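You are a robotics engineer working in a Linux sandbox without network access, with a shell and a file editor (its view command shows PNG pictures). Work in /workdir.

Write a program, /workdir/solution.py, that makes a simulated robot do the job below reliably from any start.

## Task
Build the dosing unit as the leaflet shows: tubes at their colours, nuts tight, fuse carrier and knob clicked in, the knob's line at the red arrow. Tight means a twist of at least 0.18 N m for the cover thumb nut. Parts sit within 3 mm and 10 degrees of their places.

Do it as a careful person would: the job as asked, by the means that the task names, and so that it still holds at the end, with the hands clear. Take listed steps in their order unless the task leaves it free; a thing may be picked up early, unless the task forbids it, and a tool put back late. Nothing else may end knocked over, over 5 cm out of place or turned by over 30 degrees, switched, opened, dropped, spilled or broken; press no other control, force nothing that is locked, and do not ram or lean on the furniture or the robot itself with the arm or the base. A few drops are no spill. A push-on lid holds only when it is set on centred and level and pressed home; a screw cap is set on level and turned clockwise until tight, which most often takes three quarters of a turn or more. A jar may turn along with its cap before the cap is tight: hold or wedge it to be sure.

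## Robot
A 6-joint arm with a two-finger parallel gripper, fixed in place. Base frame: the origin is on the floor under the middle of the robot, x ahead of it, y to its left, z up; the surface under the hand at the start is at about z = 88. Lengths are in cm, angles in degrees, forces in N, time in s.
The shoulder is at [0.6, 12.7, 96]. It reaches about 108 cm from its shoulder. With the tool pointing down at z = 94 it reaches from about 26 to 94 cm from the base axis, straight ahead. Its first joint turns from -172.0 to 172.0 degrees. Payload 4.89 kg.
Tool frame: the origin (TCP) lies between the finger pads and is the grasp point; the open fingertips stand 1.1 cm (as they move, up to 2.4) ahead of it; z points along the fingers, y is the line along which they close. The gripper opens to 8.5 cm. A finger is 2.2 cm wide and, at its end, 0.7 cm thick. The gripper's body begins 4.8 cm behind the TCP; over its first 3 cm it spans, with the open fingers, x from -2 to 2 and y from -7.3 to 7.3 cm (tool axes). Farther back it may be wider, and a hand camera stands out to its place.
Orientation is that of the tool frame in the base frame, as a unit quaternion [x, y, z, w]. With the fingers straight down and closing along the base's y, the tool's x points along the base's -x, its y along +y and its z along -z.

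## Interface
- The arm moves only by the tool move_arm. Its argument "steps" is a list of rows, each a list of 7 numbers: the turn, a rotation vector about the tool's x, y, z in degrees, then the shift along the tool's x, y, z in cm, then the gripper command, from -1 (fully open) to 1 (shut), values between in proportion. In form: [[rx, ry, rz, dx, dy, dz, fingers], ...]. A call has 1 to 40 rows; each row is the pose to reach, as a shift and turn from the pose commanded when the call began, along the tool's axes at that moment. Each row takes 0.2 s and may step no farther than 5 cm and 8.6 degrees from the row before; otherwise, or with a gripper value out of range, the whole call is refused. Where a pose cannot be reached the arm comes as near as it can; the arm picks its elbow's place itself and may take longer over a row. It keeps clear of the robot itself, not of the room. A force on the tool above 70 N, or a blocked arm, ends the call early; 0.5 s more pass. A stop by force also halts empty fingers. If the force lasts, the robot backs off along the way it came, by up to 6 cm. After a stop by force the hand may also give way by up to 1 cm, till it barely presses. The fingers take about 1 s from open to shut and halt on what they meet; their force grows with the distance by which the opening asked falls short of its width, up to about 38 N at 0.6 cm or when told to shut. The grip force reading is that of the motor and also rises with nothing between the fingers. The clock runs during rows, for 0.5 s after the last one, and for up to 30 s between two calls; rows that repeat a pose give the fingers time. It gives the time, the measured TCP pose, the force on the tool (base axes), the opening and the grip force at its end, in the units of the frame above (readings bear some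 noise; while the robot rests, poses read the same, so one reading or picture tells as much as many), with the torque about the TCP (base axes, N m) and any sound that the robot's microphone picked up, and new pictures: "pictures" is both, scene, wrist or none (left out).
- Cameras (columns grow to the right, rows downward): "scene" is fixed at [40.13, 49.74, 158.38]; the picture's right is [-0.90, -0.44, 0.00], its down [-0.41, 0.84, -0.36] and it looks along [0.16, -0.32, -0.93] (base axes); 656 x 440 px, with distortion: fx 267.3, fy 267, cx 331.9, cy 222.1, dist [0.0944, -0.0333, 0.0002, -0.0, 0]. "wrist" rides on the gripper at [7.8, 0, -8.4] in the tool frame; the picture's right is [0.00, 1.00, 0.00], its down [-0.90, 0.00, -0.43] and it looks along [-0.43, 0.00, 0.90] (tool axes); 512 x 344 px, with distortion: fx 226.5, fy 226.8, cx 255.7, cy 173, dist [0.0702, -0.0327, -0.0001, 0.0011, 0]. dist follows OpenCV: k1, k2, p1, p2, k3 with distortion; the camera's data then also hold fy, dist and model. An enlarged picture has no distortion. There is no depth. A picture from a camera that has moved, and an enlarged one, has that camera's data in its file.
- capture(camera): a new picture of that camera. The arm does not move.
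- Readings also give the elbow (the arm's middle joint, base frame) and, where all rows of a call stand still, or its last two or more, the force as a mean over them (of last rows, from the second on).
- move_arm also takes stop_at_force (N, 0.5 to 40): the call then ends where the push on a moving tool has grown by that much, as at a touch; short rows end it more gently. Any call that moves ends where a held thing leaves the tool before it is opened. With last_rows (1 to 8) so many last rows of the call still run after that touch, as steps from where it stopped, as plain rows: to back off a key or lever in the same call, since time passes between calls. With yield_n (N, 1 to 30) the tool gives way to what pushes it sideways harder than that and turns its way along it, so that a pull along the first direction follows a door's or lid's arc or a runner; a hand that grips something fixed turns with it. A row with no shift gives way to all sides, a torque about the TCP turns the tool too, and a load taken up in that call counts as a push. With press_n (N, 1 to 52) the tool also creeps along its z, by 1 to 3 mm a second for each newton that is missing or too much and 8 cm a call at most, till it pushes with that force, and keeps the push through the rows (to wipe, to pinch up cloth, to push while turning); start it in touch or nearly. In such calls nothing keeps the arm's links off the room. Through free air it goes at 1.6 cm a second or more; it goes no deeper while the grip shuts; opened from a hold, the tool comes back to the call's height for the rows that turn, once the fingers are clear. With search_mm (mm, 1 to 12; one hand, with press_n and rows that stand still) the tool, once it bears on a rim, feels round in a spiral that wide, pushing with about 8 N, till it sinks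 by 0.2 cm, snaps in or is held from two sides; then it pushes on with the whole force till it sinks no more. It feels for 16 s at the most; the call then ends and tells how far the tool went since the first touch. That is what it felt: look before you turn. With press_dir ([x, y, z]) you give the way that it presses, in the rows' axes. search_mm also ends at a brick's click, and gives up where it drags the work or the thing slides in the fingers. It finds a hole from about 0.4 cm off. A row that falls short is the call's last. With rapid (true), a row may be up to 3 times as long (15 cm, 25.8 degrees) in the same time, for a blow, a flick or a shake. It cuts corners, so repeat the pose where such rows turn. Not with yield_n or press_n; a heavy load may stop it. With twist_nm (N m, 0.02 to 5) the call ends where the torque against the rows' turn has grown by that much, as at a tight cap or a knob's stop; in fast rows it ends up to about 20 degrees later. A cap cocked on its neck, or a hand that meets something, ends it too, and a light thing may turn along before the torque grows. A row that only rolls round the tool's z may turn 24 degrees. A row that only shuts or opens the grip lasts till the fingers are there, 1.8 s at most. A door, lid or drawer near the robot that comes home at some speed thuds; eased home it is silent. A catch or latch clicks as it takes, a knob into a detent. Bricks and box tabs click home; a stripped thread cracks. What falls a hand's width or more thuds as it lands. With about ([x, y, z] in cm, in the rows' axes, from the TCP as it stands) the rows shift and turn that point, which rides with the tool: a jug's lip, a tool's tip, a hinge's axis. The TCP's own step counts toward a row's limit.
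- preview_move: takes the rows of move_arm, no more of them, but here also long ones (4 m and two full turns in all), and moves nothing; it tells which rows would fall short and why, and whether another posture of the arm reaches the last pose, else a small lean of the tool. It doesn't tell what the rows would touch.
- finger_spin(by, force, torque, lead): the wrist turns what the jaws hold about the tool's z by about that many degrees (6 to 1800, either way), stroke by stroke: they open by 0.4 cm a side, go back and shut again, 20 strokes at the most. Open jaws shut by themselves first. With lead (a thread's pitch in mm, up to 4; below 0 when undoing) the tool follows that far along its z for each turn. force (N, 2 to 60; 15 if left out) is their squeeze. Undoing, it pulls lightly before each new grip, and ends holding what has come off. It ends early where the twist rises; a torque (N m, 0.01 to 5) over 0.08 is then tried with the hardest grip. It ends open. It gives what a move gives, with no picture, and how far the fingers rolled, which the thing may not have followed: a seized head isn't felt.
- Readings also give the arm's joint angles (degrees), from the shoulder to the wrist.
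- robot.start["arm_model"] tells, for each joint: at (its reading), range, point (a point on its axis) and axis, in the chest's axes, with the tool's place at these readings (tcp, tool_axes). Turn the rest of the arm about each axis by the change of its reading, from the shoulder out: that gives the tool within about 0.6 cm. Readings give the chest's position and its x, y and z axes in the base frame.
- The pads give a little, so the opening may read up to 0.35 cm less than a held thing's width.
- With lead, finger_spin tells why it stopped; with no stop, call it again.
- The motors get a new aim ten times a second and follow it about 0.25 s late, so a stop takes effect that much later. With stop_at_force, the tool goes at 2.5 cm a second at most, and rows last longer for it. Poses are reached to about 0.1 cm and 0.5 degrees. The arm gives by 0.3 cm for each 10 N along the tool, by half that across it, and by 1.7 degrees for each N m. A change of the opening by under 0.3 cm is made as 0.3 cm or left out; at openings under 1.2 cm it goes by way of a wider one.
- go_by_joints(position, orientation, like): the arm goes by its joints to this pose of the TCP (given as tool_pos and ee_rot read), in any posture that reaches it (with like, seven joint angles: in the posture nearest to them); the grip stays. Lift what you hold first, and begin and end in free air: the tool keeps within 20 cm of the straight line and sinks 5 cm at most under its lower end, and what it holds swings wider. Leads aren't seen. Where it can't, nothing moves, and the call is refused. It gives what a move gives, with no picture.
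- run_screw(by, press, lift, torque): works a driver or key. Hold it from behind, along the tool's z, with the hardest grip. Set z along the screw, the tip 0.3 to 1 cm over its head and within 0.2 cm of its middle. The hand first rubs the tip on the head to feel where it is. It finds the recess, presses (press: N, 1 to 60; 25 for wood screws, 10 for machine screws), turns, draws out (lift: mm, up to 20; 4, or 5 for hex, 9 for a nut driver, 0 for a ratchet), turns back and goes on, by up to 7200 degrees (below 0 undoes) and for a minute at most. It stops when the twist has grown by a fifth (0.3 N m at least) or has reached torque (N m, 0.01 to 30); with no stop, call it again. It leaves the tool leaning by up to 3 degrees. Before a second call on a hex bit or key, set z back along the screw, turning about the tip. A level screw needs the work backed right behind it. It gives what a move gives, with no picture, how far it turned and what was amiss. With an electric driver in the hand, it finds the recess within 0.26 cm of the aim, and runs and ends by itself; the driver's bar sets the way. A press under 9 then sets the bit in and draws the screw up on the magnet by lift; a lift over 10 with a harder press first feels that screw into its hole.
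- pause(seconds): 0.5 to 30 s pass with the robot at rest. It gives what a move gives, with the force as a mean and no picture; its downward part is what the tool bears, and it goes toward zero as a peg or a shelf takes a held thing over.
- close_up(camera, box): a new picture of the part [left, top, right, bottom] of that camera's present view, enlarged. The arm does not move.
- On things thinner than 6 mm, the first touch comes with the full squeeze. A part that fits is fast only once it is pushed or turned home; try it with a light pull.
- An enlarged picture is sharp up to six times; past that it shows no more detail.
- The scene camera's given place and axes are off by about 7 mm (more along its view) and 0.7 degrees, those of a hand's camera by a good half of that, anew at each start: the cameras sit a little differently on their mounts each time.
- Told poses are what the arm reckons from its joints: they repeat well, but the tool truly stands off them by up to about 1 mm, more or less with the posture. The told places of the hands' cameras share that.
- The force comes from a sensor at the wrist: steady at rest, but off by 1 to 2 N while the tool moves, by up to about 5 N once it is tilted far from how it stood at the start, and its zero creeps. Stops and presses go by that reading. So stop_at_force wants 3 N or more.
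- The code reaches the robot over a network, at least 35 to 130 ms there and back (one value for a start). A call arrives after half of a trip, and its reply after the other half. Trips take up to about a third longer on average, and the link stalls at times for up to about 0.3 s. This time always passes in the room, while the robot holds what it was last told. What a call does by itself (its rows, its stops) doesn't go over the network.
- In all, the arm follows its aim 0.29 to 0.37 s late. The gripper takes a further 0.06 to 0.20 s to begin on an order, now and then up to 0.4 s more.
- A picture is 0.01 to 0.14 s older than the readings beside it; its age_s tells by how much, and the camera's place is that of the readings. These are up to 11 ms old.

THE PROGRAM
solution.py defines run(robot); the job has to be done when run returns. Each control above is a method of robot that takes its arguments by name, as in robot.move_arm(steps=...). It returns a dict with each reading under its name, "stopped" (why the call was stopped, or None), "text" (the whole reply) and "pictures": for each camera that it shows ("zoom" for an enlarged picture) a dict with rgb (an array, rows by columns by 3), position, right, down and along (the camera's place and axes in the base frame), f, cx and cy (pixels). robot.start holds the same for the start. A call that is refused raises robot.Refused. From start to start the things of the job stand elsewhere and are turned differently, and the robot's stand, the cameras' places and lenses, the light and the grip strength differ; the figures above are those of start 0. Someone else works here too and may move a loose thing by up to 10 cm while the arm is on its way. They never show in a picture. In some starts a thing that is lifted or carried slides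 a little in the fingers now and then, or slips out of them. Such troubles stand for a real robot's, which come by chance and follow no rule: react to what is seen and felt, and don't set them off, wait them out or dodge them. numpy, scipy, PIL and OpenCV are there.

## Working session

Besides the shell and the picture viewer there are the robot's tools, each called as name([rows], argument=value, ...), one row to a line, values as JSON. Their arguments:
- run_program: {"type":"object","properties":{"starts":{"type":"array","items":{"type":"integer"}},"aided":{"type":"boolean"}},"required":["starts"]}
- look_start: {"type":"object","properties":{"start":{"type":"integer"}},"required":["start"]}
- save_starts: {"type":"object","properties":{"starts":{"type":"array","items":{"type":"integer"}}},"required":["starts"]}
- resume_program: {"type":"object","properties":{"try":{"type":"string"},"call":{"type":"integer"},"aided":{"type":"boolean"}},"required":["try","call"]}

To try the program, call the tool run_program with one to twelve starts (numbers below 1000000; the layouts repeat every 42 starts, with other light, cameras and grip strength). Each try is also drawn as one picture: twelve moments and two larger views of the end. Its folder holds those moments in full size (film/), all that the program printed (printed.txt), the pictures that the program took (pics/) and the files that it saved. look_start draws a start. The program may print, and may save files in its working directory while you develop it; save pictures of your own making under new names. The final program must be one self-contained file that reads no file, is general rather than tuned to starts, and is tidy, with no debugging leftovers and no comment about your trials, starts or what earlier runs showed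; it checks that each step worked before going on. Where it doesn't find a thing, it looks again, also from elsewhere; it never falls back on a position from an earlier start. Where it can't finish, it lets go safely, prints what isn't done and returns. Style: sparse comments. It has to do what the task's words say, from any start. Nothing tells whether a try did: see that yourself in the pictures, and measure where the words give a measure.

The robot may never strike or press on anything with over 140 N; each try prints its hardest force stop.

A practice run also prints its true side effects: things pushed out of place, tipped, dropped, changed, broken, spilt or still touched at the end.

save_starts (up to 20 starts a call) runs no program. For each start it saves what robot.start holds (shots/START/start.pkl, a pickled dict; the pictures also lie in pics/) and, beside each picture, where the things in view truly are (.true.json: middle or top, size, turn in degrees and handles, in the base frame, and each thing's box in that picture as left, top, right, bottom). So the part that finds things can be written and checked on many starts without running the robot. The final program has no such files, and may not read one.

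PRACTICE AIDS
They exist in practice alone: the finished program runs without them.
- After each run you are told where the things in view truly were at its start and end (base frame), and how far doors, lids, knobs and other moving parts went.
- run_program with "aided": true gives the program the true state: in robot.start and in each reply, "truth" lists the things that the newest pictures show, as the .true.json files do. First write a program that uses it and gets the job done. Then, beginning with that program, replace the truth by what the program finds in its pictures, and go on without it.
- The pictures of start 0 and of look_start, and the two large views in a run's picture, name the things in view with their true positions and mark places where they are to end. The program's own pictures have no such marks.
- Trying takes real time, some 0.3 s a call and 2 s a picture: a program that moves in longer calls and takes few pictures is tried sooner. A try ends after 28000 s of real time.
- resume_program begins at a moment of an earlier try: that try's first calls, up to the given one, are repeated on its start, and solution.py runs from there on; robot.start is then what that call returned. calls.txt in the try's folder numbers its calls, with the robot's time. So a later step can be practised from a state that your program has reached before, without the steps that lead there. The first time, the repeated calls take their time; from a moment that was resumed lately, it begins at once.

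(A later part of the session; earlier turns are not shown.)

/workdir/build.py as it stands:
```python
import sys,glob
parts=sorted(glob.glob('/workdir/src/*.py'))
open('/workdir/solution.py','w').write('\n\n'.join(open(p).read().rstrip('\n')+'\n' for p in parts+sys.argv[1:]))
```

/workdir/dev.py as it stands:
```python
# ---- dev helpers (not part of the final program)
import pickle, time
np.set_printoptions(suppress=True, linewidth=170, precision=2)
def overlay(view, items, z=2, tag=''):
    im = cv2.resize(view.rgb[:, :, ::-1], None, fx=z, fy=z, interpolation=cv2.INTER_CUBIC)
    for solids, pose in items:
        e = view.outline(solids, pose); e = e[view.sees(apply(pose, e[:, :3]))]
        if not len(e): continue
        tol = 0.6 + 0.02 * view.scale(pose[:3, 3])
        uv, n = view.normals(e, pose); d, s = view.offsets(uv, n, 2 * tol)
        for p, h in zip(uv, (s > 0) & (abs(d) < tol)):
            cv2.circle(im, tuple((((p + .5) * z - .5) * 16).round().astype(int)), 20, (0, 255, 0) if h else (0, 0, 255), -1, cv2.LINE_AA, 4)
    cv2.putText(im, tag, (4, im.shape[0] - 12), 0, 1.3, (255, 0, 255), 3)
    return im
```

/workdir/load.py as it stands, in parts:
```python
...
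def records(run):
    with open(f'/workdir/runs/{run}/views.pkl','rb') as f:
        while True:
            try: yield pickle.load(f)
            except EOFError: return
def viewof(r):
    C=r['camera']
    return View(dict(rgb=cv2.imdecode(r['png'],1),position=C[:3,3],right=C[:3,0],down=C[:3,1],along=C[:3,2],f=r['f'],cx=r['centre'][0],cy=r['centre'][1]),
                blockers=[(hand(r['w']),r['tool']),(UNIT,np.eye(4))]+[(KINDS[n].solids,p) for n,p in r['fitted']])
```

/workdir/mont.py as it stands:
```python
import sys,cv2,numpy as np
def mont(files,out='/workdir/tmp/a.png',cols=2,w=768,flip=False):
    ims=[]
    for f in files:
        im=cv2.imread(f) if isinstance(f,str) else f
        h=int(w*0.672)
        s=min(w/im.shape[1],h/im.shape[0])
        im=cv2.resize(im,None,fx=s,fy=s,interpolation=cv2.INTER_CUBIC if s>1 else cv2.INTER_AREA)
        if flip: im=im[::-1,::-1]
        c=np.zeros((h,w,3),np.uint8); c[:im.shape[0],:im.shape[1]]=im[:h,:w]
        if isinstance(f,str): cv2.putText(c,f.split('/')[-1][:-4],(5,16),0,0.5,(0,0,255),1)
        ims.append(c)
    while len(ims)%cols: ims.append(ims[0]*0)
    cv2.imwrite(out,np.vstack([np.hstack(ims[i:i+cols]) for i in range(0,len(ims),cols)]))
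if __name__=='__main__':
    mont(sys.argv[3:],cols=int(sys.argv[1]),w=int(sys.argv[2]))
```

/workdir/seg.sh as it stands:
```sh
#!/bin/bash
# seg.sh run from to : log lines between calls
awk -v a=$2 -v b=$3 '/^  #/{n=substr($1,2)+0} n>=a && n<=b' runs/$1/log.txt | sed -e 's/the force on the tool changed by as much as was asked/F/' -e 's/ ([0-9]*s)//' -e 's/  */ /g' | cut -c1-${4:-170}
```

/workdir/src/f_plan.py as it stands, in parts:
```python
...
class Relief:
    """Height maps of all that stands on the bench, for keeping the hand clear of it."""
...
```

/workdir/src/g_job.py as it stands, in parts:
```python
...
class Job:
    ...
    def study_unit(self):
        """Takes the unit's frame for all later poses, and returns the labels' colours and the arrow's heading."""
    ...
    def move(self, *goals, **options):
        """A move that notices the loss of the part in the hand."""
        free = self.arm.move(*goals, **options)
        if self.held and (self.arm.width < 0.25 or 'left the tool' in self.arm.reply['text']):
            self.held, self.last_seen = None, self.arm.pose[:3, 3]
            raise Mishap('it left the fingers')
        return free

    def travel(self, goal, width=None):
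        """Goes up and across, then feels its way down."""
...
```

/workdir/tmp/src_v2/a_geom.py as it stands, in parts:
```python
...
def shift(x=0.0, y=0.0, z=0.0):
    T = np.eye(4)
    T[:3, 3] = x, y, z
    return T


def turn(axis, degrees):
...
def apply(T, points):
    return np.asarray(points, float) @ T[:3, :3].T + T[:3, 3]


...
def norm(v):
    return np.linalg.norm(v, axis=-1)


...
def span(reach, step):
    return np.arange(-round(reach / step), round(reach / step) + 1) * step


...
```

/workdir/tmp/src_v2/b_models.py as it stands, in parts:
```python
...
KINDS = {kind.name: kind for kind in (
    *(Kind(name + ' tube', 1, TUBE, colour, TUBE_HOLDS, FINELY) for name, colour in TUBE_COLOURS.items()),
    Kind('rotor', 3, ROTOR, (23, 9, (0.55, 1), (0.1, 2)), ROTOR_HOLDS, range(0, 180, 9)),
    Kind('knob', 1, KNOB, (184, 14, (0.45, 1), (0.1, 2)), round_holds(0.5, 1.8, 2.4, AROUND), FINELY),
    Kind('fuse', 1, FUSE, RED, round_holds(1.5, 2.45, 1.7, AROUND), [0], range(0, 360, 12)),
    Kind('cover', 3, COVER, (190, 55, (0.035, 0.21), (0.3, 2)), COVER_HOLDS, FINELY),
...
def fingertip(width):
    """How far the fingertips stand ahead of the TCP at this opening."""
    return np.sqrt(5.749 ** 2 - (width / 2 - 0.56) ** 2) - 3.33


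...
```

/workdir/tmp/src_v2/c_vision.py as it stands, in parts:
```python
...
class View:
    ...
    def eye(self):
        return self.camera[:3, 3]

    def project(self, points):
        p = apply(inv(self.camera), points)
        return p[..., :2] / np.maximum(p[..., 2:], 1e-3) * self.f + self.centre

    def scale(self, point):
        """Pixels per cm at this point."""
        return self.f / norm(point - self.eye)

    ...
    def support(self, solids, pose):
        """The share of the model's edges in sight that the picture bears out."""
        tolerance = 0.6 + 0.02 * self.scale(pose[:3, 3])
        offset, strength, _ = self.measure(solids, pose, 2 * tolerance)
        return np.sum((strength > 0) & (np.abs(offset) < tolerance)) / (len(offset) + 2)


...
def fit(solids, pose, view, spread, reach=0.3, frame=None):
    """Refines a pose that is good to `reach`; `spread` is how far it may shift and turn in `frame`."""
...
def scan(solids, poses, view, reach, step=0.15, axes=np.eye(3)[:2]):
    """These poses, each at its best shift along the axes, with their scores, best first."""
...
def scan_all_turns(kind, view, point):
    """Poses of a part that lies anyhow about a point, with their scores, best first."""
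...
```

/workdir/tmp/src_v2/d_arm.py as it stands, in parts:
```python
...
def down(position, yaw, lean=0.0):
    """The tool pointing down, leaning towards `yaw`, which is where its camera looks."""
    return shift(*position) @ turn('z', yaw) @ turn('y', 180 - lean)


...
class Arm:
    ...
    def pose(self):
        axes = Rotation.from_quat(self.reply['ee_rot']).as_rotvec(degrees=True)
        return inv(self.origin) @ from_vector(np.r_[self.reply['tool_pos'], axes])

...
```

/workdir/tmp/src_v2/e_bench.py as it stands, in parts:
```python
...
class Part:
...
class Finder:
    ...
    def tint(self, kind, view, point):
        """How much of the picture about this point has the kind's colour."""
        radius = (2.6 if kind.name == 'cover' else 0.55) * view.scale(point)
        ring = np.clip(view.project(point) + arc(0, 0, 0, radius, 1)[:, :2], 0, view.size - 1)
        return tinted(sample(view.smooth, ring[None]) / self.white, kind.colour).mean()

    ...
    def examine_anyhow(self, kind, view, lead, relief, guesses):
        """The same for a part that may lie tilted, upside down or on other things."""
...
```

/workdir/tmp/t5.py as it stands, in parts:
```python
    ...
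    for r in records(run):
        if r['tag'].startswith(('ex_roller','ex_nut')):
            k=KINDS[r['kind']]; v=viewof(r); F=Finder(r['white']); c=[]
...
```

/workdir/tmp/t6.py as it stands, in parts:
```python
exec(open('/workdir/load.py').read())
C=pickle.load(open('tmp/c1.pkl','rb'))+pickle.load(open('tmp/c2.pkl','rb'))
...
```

View /workdir/tmp/a.png

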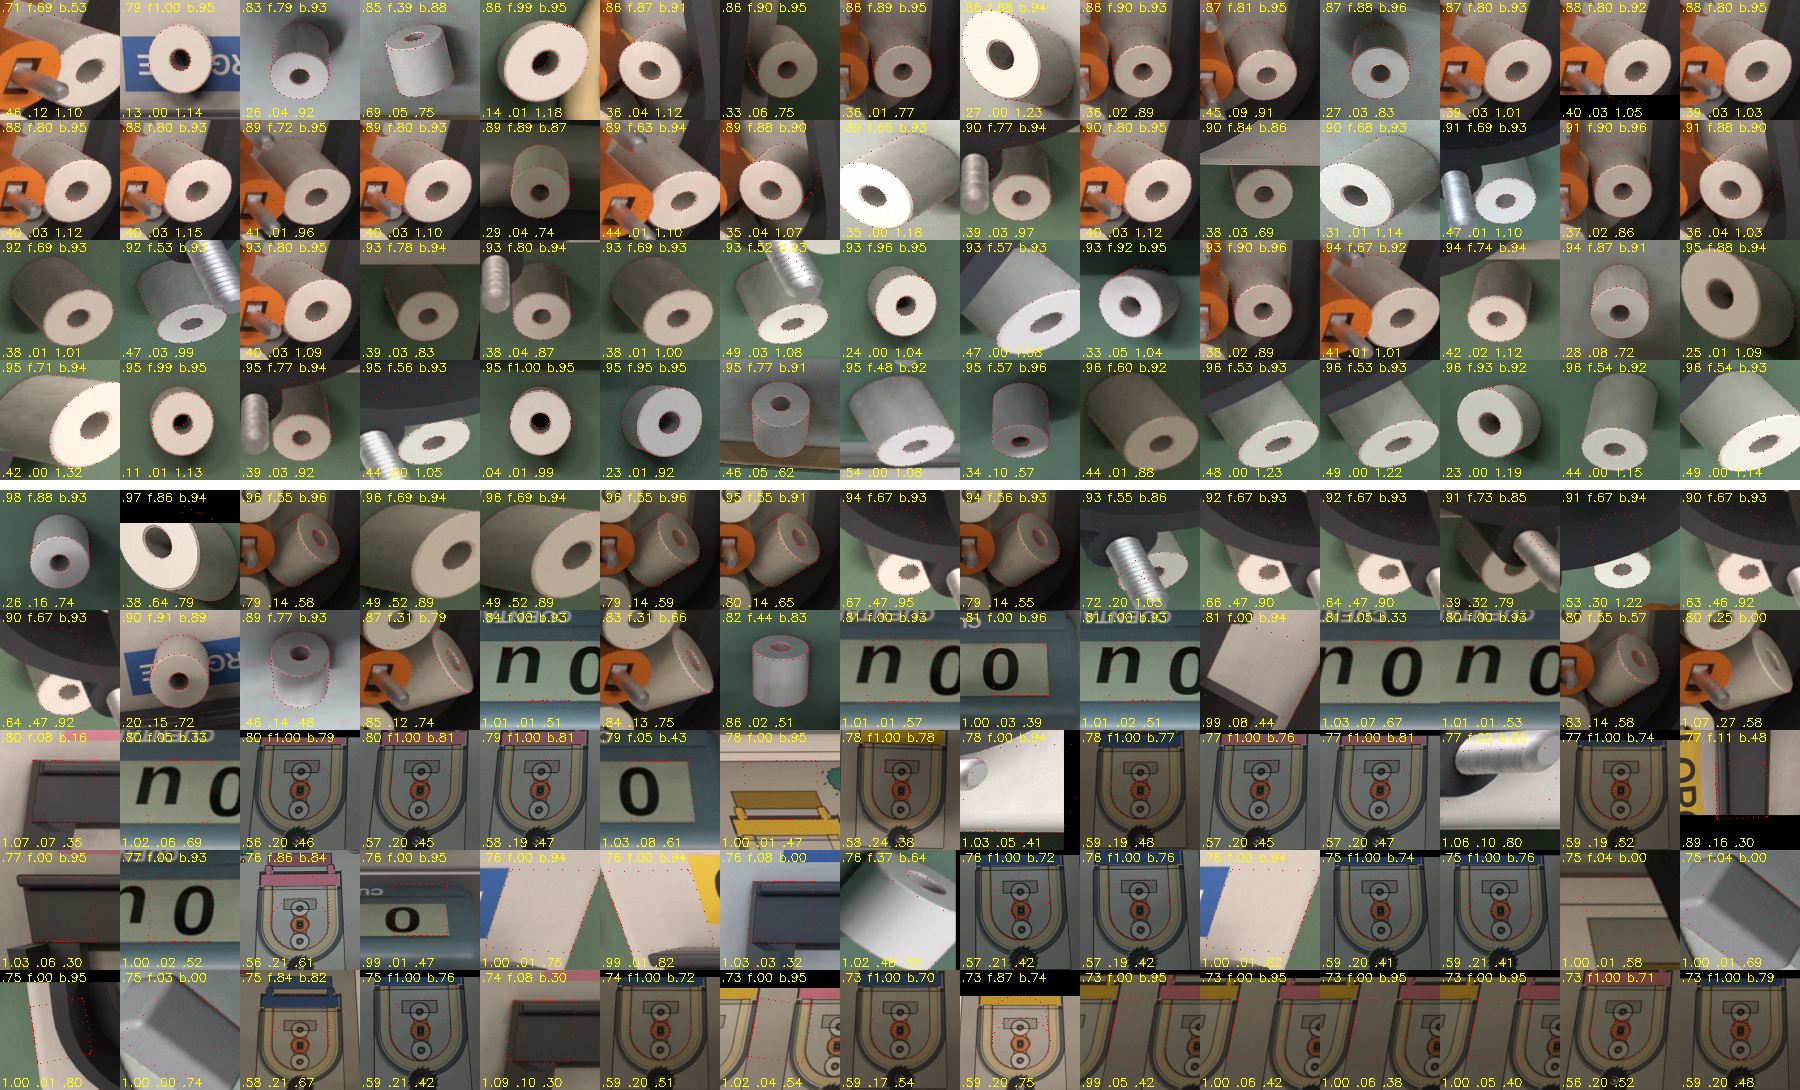

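```bash
cd /workdir && ./seg.sh 016_start5 177 215 110 | grep -v "steps=[123] " | head -60; cd runs/016_start5; python3 ../../mont.py 2 800 $(ls o0{18,19,20,21,22}*_gl.jpg | head -4)
```

```text
 #177 t290 steps=8 [0.94 3.63 8.35] y-8 l0 j-5 F[-0.7, -0.6, -0.6] M0.0 w3.28 g0.2 TEST left the tool
MISHAP 177 it left the fingers
 #180 t296 steps=7 [ 0.96 3.63 11.94] y0 l0 j-12 F[-0.3, -0.8, -1.0] M0.0 w8.48 g0.0 
glance 181 ['roller']
examine 182 roller [-0.3 13.6 1.2] 0.00
anyhow 182 roller [ 0.01 15.02 0.18] yaw-10.6 tilt52.4 0.44
examine 183 roller [-8.6 5.6 2.3] 0.00
anyhow 183 roller [-8.57 5.57 1.46] yaw-102.5 tilt32.4 0.47
examine 184 roller [22. 6.1 -4. ] 0.00
anyhow 184 roller 0.00
examine 185 roller [22. 11. -4.] 0.00
anyhow 185 roller [21.68 10.52 -2.23] yaw9.8 tilt77.7 0.28
examine 186 roller [ 2.8 14.2 3.4] 0.00
anyhow 186 roller 0.00
examine 187 roller [21.9 12.7 -0.6] 0.00
anyhow 187 roller [20.51 12.21 0.67] yaw-48.0 tilt16.0 0.46
examine 188 roller [ -5.4 -13.5 2. ] 0.00
anyhow 188 roller [ -6.25 -14.31 0.98] yaw172.2 tilt89.3 0.43
examine 189 roller [-5.4 8. 2. ] 0.00
anyhow 189 roller [-6.31 8.16 1.8 ] yaw-180.0 tilt88.7 0.76
plan 9.7 w1.78 [-5.08 8.16 1.83] yaw-180 lean32 tip [ 0.09 -0.33 1.03] -> [-21. -12. -6.] yaw120.0 tilt0.0
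 #190 t314 steps=34 [-4.1 6.69 7.35] y-179 l32 j161 F[1.3, 0.5, -0.4] M0.04 w4.81 g0.0 
examine 191 roller [-5.1 8.2 1.8] 0.00
anyhow 191 roller [-4.78 8.31 1.8 ] yaw2.8 tilt84.1 0.28
MISHAP 191 it is no longer there
 #194 t326 steps=34 [-5.1 8.19 12.04] y0 l0 j-9 F[-0.1, -1.0, -0.4] M0.01 w8.48 g0.1 
glance 195 ['roller']
examine 196 roller [ 3.6 12.5 3.8] [11. 14.6 -4.8] yaw3.0 tilt0.0 0.91
examine 197 roller [-0.4 13.7 1.2] 0.00
anyhow 197 roller [ 0.7 14.32 -0.2 ] yaw-56.9 tilt41.1 0.33
examine 198 roller [-9.6 6.1 1.2] 0.00
anyhow 198 roller [-9.38 5.81 1.48] yaw-159.1 tilt22.3 0.37
examine 199 roller [ 0.1 11.5 4.1] 0.00
anyhow 199 roller [ 2.2 11.85 1.7 ] yaw-77.6 tilt42.3 0.27
examine 200 roller [-9.6 -4.9 1.2] 0.00
anyhow 200 roller [-11.64 -4.56 1.34] yaw180.0 tilt86.5 0.60
examine 201 roller [22. 6.1 -4.1] 0.00
anyhow 201 roller 0.00
examine 202 roller [-3.6 13.1 1.2] 0.00
anyhow 202 roller [-3.46 12.64 0.91] yaw-79.0 tilt65.8 0.40
examine 203 roller [22. 11. -4.1] 0.00
anyhow 203 roller [21.31 10.74 -2. ] yaw4.5 tilt86.0 0.23
examine 204 roller [-3.8 2. 1.2] 0.00
anyhow 204 roller [-2.21 0.34 1.17] yaw31.4 tilt3.9 0.63
examine 205 roller [-0.5 -7.6 3. ] 0.00
anyhow 205 roller 0.00
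examine 206 roller [21.9 24.3 -4.6] [22.49 23.83 -5.11] yaw-60.3 tilt90.0 0.18
anyhow 206 roller 0.00
examine 207 roller [-2. 13.3 1.2] 0.00
anyhow 207 roller [ 0.11 12.96 0.29] yaw-81.3 tilt81.9 0.65
examine 208 roller [ 3.3 10. 3.6] [12.62 11.11 -3.91] yaw7.5 tilt90.0 0.55
anyhow 208 roller [ 6.34 11.08 1.41] yaw-48.3 tilt51.3 0.46
examine 209 roller [ -1.7 -11.5 1.6] 0.00
anyhow 209 roller [ -1.41 -10.78 2.2 ] yaw-26.9 tilt66.9 0.36
examine 210 roller [ 1. -3.7 3.7] 0.00
anyhow 210 roller 0.00
examine 211 roller [22. 8.4 -1.1] 0.00
anyhow 211 roller [20.65 8.4 0.34] yaw-100.2 tilt21.9 0.36
examine 212 roller [-5.4 -4.8 1.2] 0.00
anyhow 212 roller [-5.83 -4.6 1. ] yaw0.4 tilt48.5 0.27ls: cannot access 'o020*_gl.jpg': No such file or directory
ls: cannot access 'o022*_gl.jpg': No such file or directory
```

View /workdir/tmp/a.png

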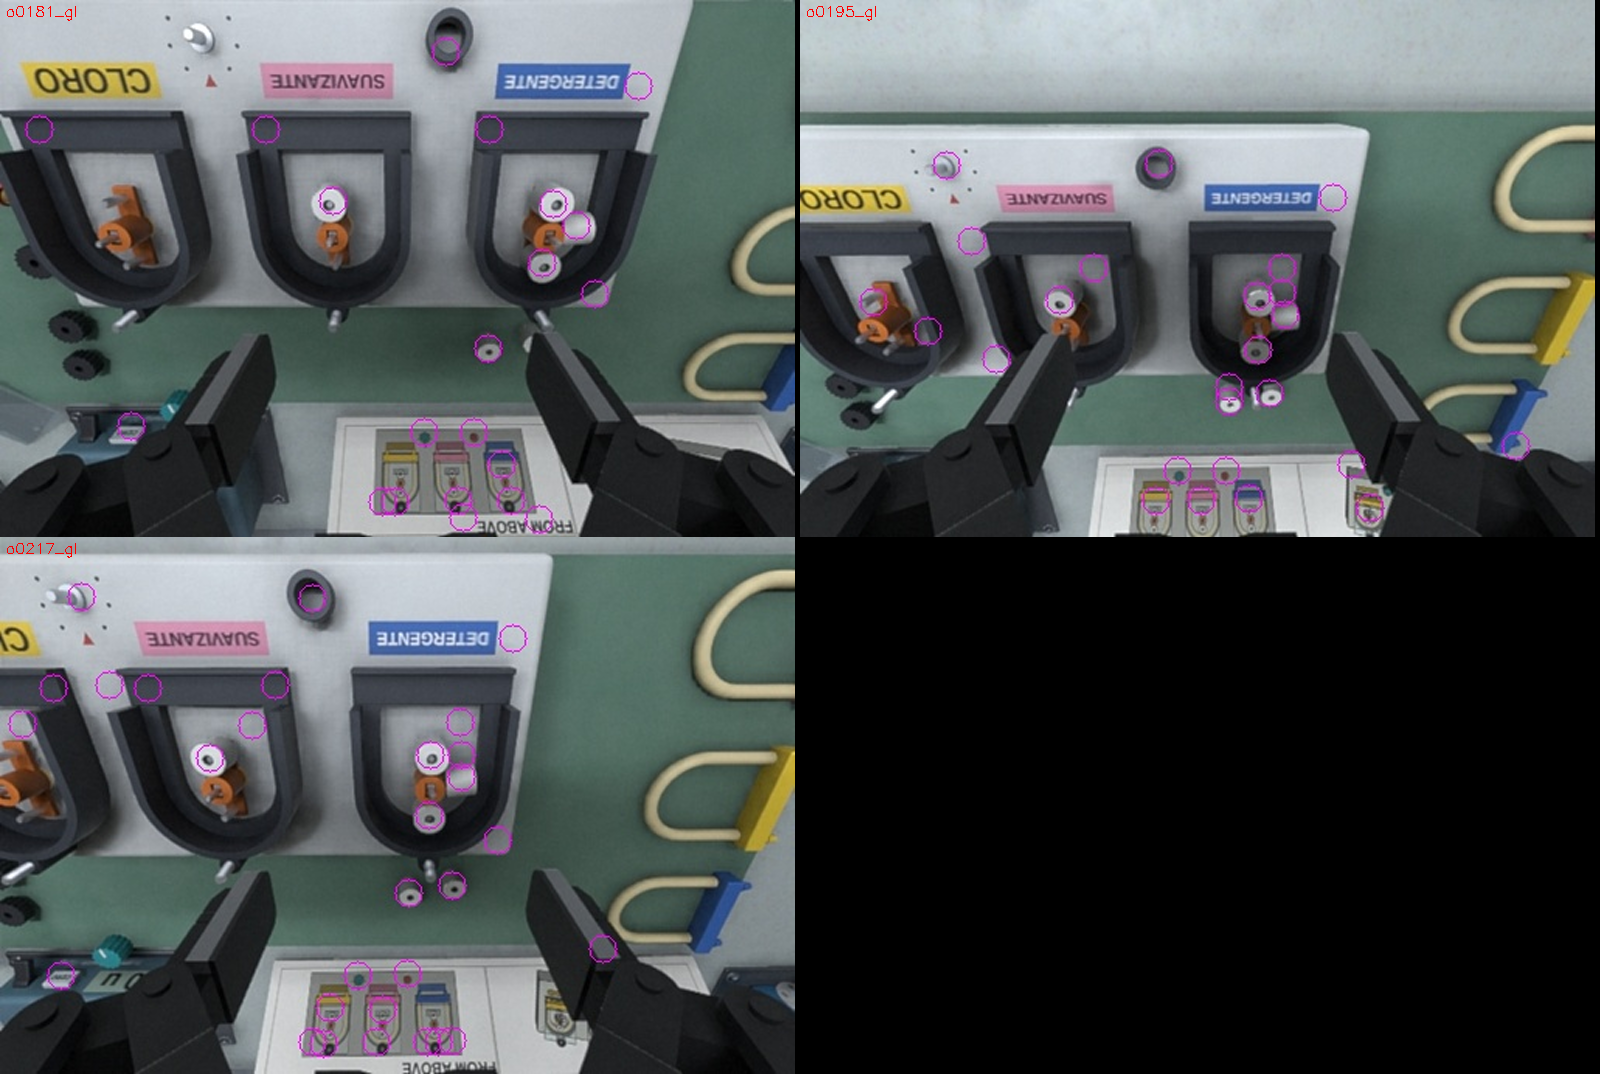

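```bash
cd /workdir && export OMP_NUM_THREADS=1 OPENBLAS_NUM_THREADS=1; cat > tmp/t7.py <<'E'
exec(open('/workdir/load.py').read())
k=KINDS['roller']; P0=shift(-.45,13.65,.9)@turn('x',90)@shift(z=-.85); ims=[]; eyes=[]; keepr=[]
for r in records('016_start5'):
    if r['tag'].startswith('ex_roller') and r['n']>180:
        v=viewof(r); c=apply(P0,(0,0,.85))
        if norm(v.project(c)-v.project(r['lead']))<.8*v.scale(c) and all(norm(v.eye-e)>3 for e in eyes):
            eyes.append(v.eye); keepr.append(r)
            P=scan(k.solids,[shift(*c)@turn('z',a)@shift(*-c)@P0 for a in span(12,4)],v,.6,.1)[0][1]
            P=fit(k.solids,P,v,[.3,.3,.05,3,3,5],.2,shift(*c))
            R=Relief([Part(KINDS[n],p) for n,p in r['fitted']],np.array([-60,0,2.]),[])
            p=Finder(r['white']).examine_anyhow(k,v,r['lead'],R,[])
            sc=scan_all_turns(k,v,r['lead']); rank=[i for i,(s,T) in enumerate(sc) if abs(T[:3,2]@P[:3,2])>.93 and norm(v.project(apply(T,(0,0,.85)))-v.project(c))<.4*v.scale(c)][:1]
            print(r['n'],v.eye.round(),apply(P,(0,0,.85)),f'{v.support(k.solids,P):.2f} tint {Finder(r["white"]).tint(k,v,c):.2f} any {p.support:.2f}',rank,[round(sc[i][0].item(),2) for i in [0]+rank],[apply(sc[i][1],(0,0,.85)) for i in rank])
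            ims.append(overlay(v,[(k.solids,P)],tag=str(r['n'])))
pickle.dump(keepr,open('tmp/side.pkl','wb'))
mont(ims[:6],cols=3,w=520)
E
python3 tmp/t7.py
```

```text
182 [-7.  3. 20.] [-0.11 13.52  0.91] 0.92 tint 1.00 any 0.44 [14] [0.38, 0.25] [array([-0.16, 13.53,  1.09])]
197 [-13.   8.  20.] [-0.1  13.61  0.91] 0.38 tint 1.00 any 0.33 [9] [0.43, 0.34] [array([ 0.57, 14.12, -0.19])]
218 [-8. 10. 20.] [-0.08 13.54  0.92] 0.62 tint 1.00 any 0.69 [3] [0.43, 0.41] [array([ 0.2 , 13.89, -0.19])]
```

View /workdir/tmp/a.png

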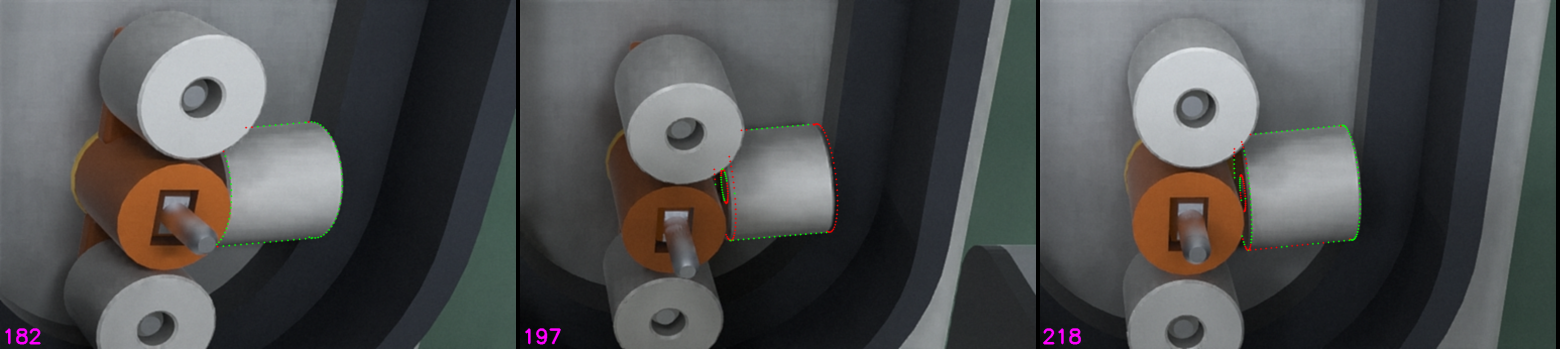

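```bash
cd /workdir && cat > tmp/surv.py <<'E'
def run(robot):
    J = Job(robot); J.study_unit(); a = J.arm; out = []
    for yaw in (0, 90, 30, 55):
        J.travel(down((-2.3, 19, 7), yaw), 0); row = []
        for d in (.15, .4, .7, 1.0, 1.4, 1.8, 2.3):
            z = 2.6 - d + fingertip(0)
            a.move(down((-2.3, 18.0, z), yaw), rest=1)
            a.move(down((-2.3, 16.3, z), yaw), step=.06, stop_at_force=3)
            row.append(f'{d}:{a.pose[1,3]-16:.2f}/{a.reply["ft_force"][2]:.0f}')
            a.move(down((-2.3, 18.0, z), yaw))
        out.append(f'{yaw} ' + ' '.join(row))
    print(*out, sep='\n')
E
python3 build.py dev.py tmp/surv.py
```

```text
(no output)
```

run_program(starts=[0], aided=true)

```text
start 0: the program ran to its end; ended at 212 s after 106 calls; force stops 0; side effects: none; picture: runs/019_start0/film.png
truly, at the start (base frame, cm): pump rotor middle [80.2, 23.5, 90.2], turned 90.0 degrees; pump roller middle [53.3, 34.5, 88.8], turned -96.0 degrees; pump roller middle [77.3, 28.8, 90.0], turned 124.0 degrees; detergent tube cartridge middle [83.0, 46.1, 90.0], turned 180.0 degrees; pump cover middle [60.4, -18.9, 90.0], turned -117.0 degrees; pump rotor middle [79.4, 16.5, 90.2], turned 157.0 degrees; pump roller middle [64.7, 34.5, 90.0], turned 167.0 degrees; pump roller middle [82.2, 31.4, 90.0], turned -52.0 degrees; softener tube cartridge middle [61.0, 46.1, 90.0], turned 180.0 degrees; pump cover middle [72.0, -20.8, 90.0], turned 0.0 degrees; pump rotor middle [82.7, 4.4, 90.2], turned 36.0 degrees; pump roller middle [69.8, 34.4, 90.0], turned -6.0 degrees; pump roller middle [84.5, 34.8, 90.0], turned -90.0 degrees; bleach tube cartridge middle [72.0, 46.1, 90.0], turned 180.0 degrees; pump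 cover middle [82.3, -20.8, 90.0], turned 0.0 degrees; cover thumb nut middle [70.0, -10.1, 89.9], turned 24.0 degrees
truly, at the end (base frame, cm): pump rotor middle [80.2, 23.5, 90.2], turned 90.0 degrees; pump roller middle [53.3, 34.5, 88.8], turned -96.0 degrees; pump roller middle [77.3, 28.8, 90.0], turned 124.0 degrees; detergent tube cartridge middle [83.0, 46.1, 90.0], turned -180.0 degrees; pump rotor middle [79.4, 16.5, 90.2], turned 157.0 degrees; pump roller middle [64.7, 34.5, 90.0], turned 168.0 degrees; pump roller middle [82.2, 31.4, 90.0], turned -52.0 degrees; softener tube cartridge middle [61.0, 46.1, 90.0], turned -180.0 degrees; pump roller middle [69.8, 34.4, 90.0], turned -6.0 degrees; pump roller middle [84.5, 34.8, 90.0], turned -90.0 degrees; bleach tube cartridge middle [72.0, 46.1, 90.0], turned -180.0 degrees; pump cover middle [82.3, -20.8, 90.0], turned 0.0 degrees; cover thumb nut middle [83.7, -11.7, 89.9], turned -160.0 degrees; dose knob middle [81.0, -3.9, 90.0], turned -58.0 degrees; dosing unit case middle [65.7, 12.0, 93.6], turned -90.0 degrees; dosing unit work board middle [72.0, 12.0, 88.6], turned -90.0 degrees
0 0.15:0.59/0 0.4:0.63/-1 0.7:1.12/-1 1.0:1.22/-1 1.4:1.27/-1 1.8:1.28/-1 2.3:1.27/-1
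90 0.15:1.12/-0 0.4:1.12/-1 0.7:1.10/-1 1.0:1.14/-1 1.4:1.10/-1 1.8:1.10/-1 2.3:1.12/-2
30 0.15:1.00/-1 0.4:1.10/-1 0.7:1.30/-0 1.0:1.38/-1 1.4:1.42/0 1.8:1.42/-1 2.3:1.44/-1
55 0.15:1.24/-0 0.4:1.26/-0 0.7:1.26/-0 1.0:1.25/0 1.4:1.28/-0 1.8:1.28/-1 2.3:1.30/-1
```

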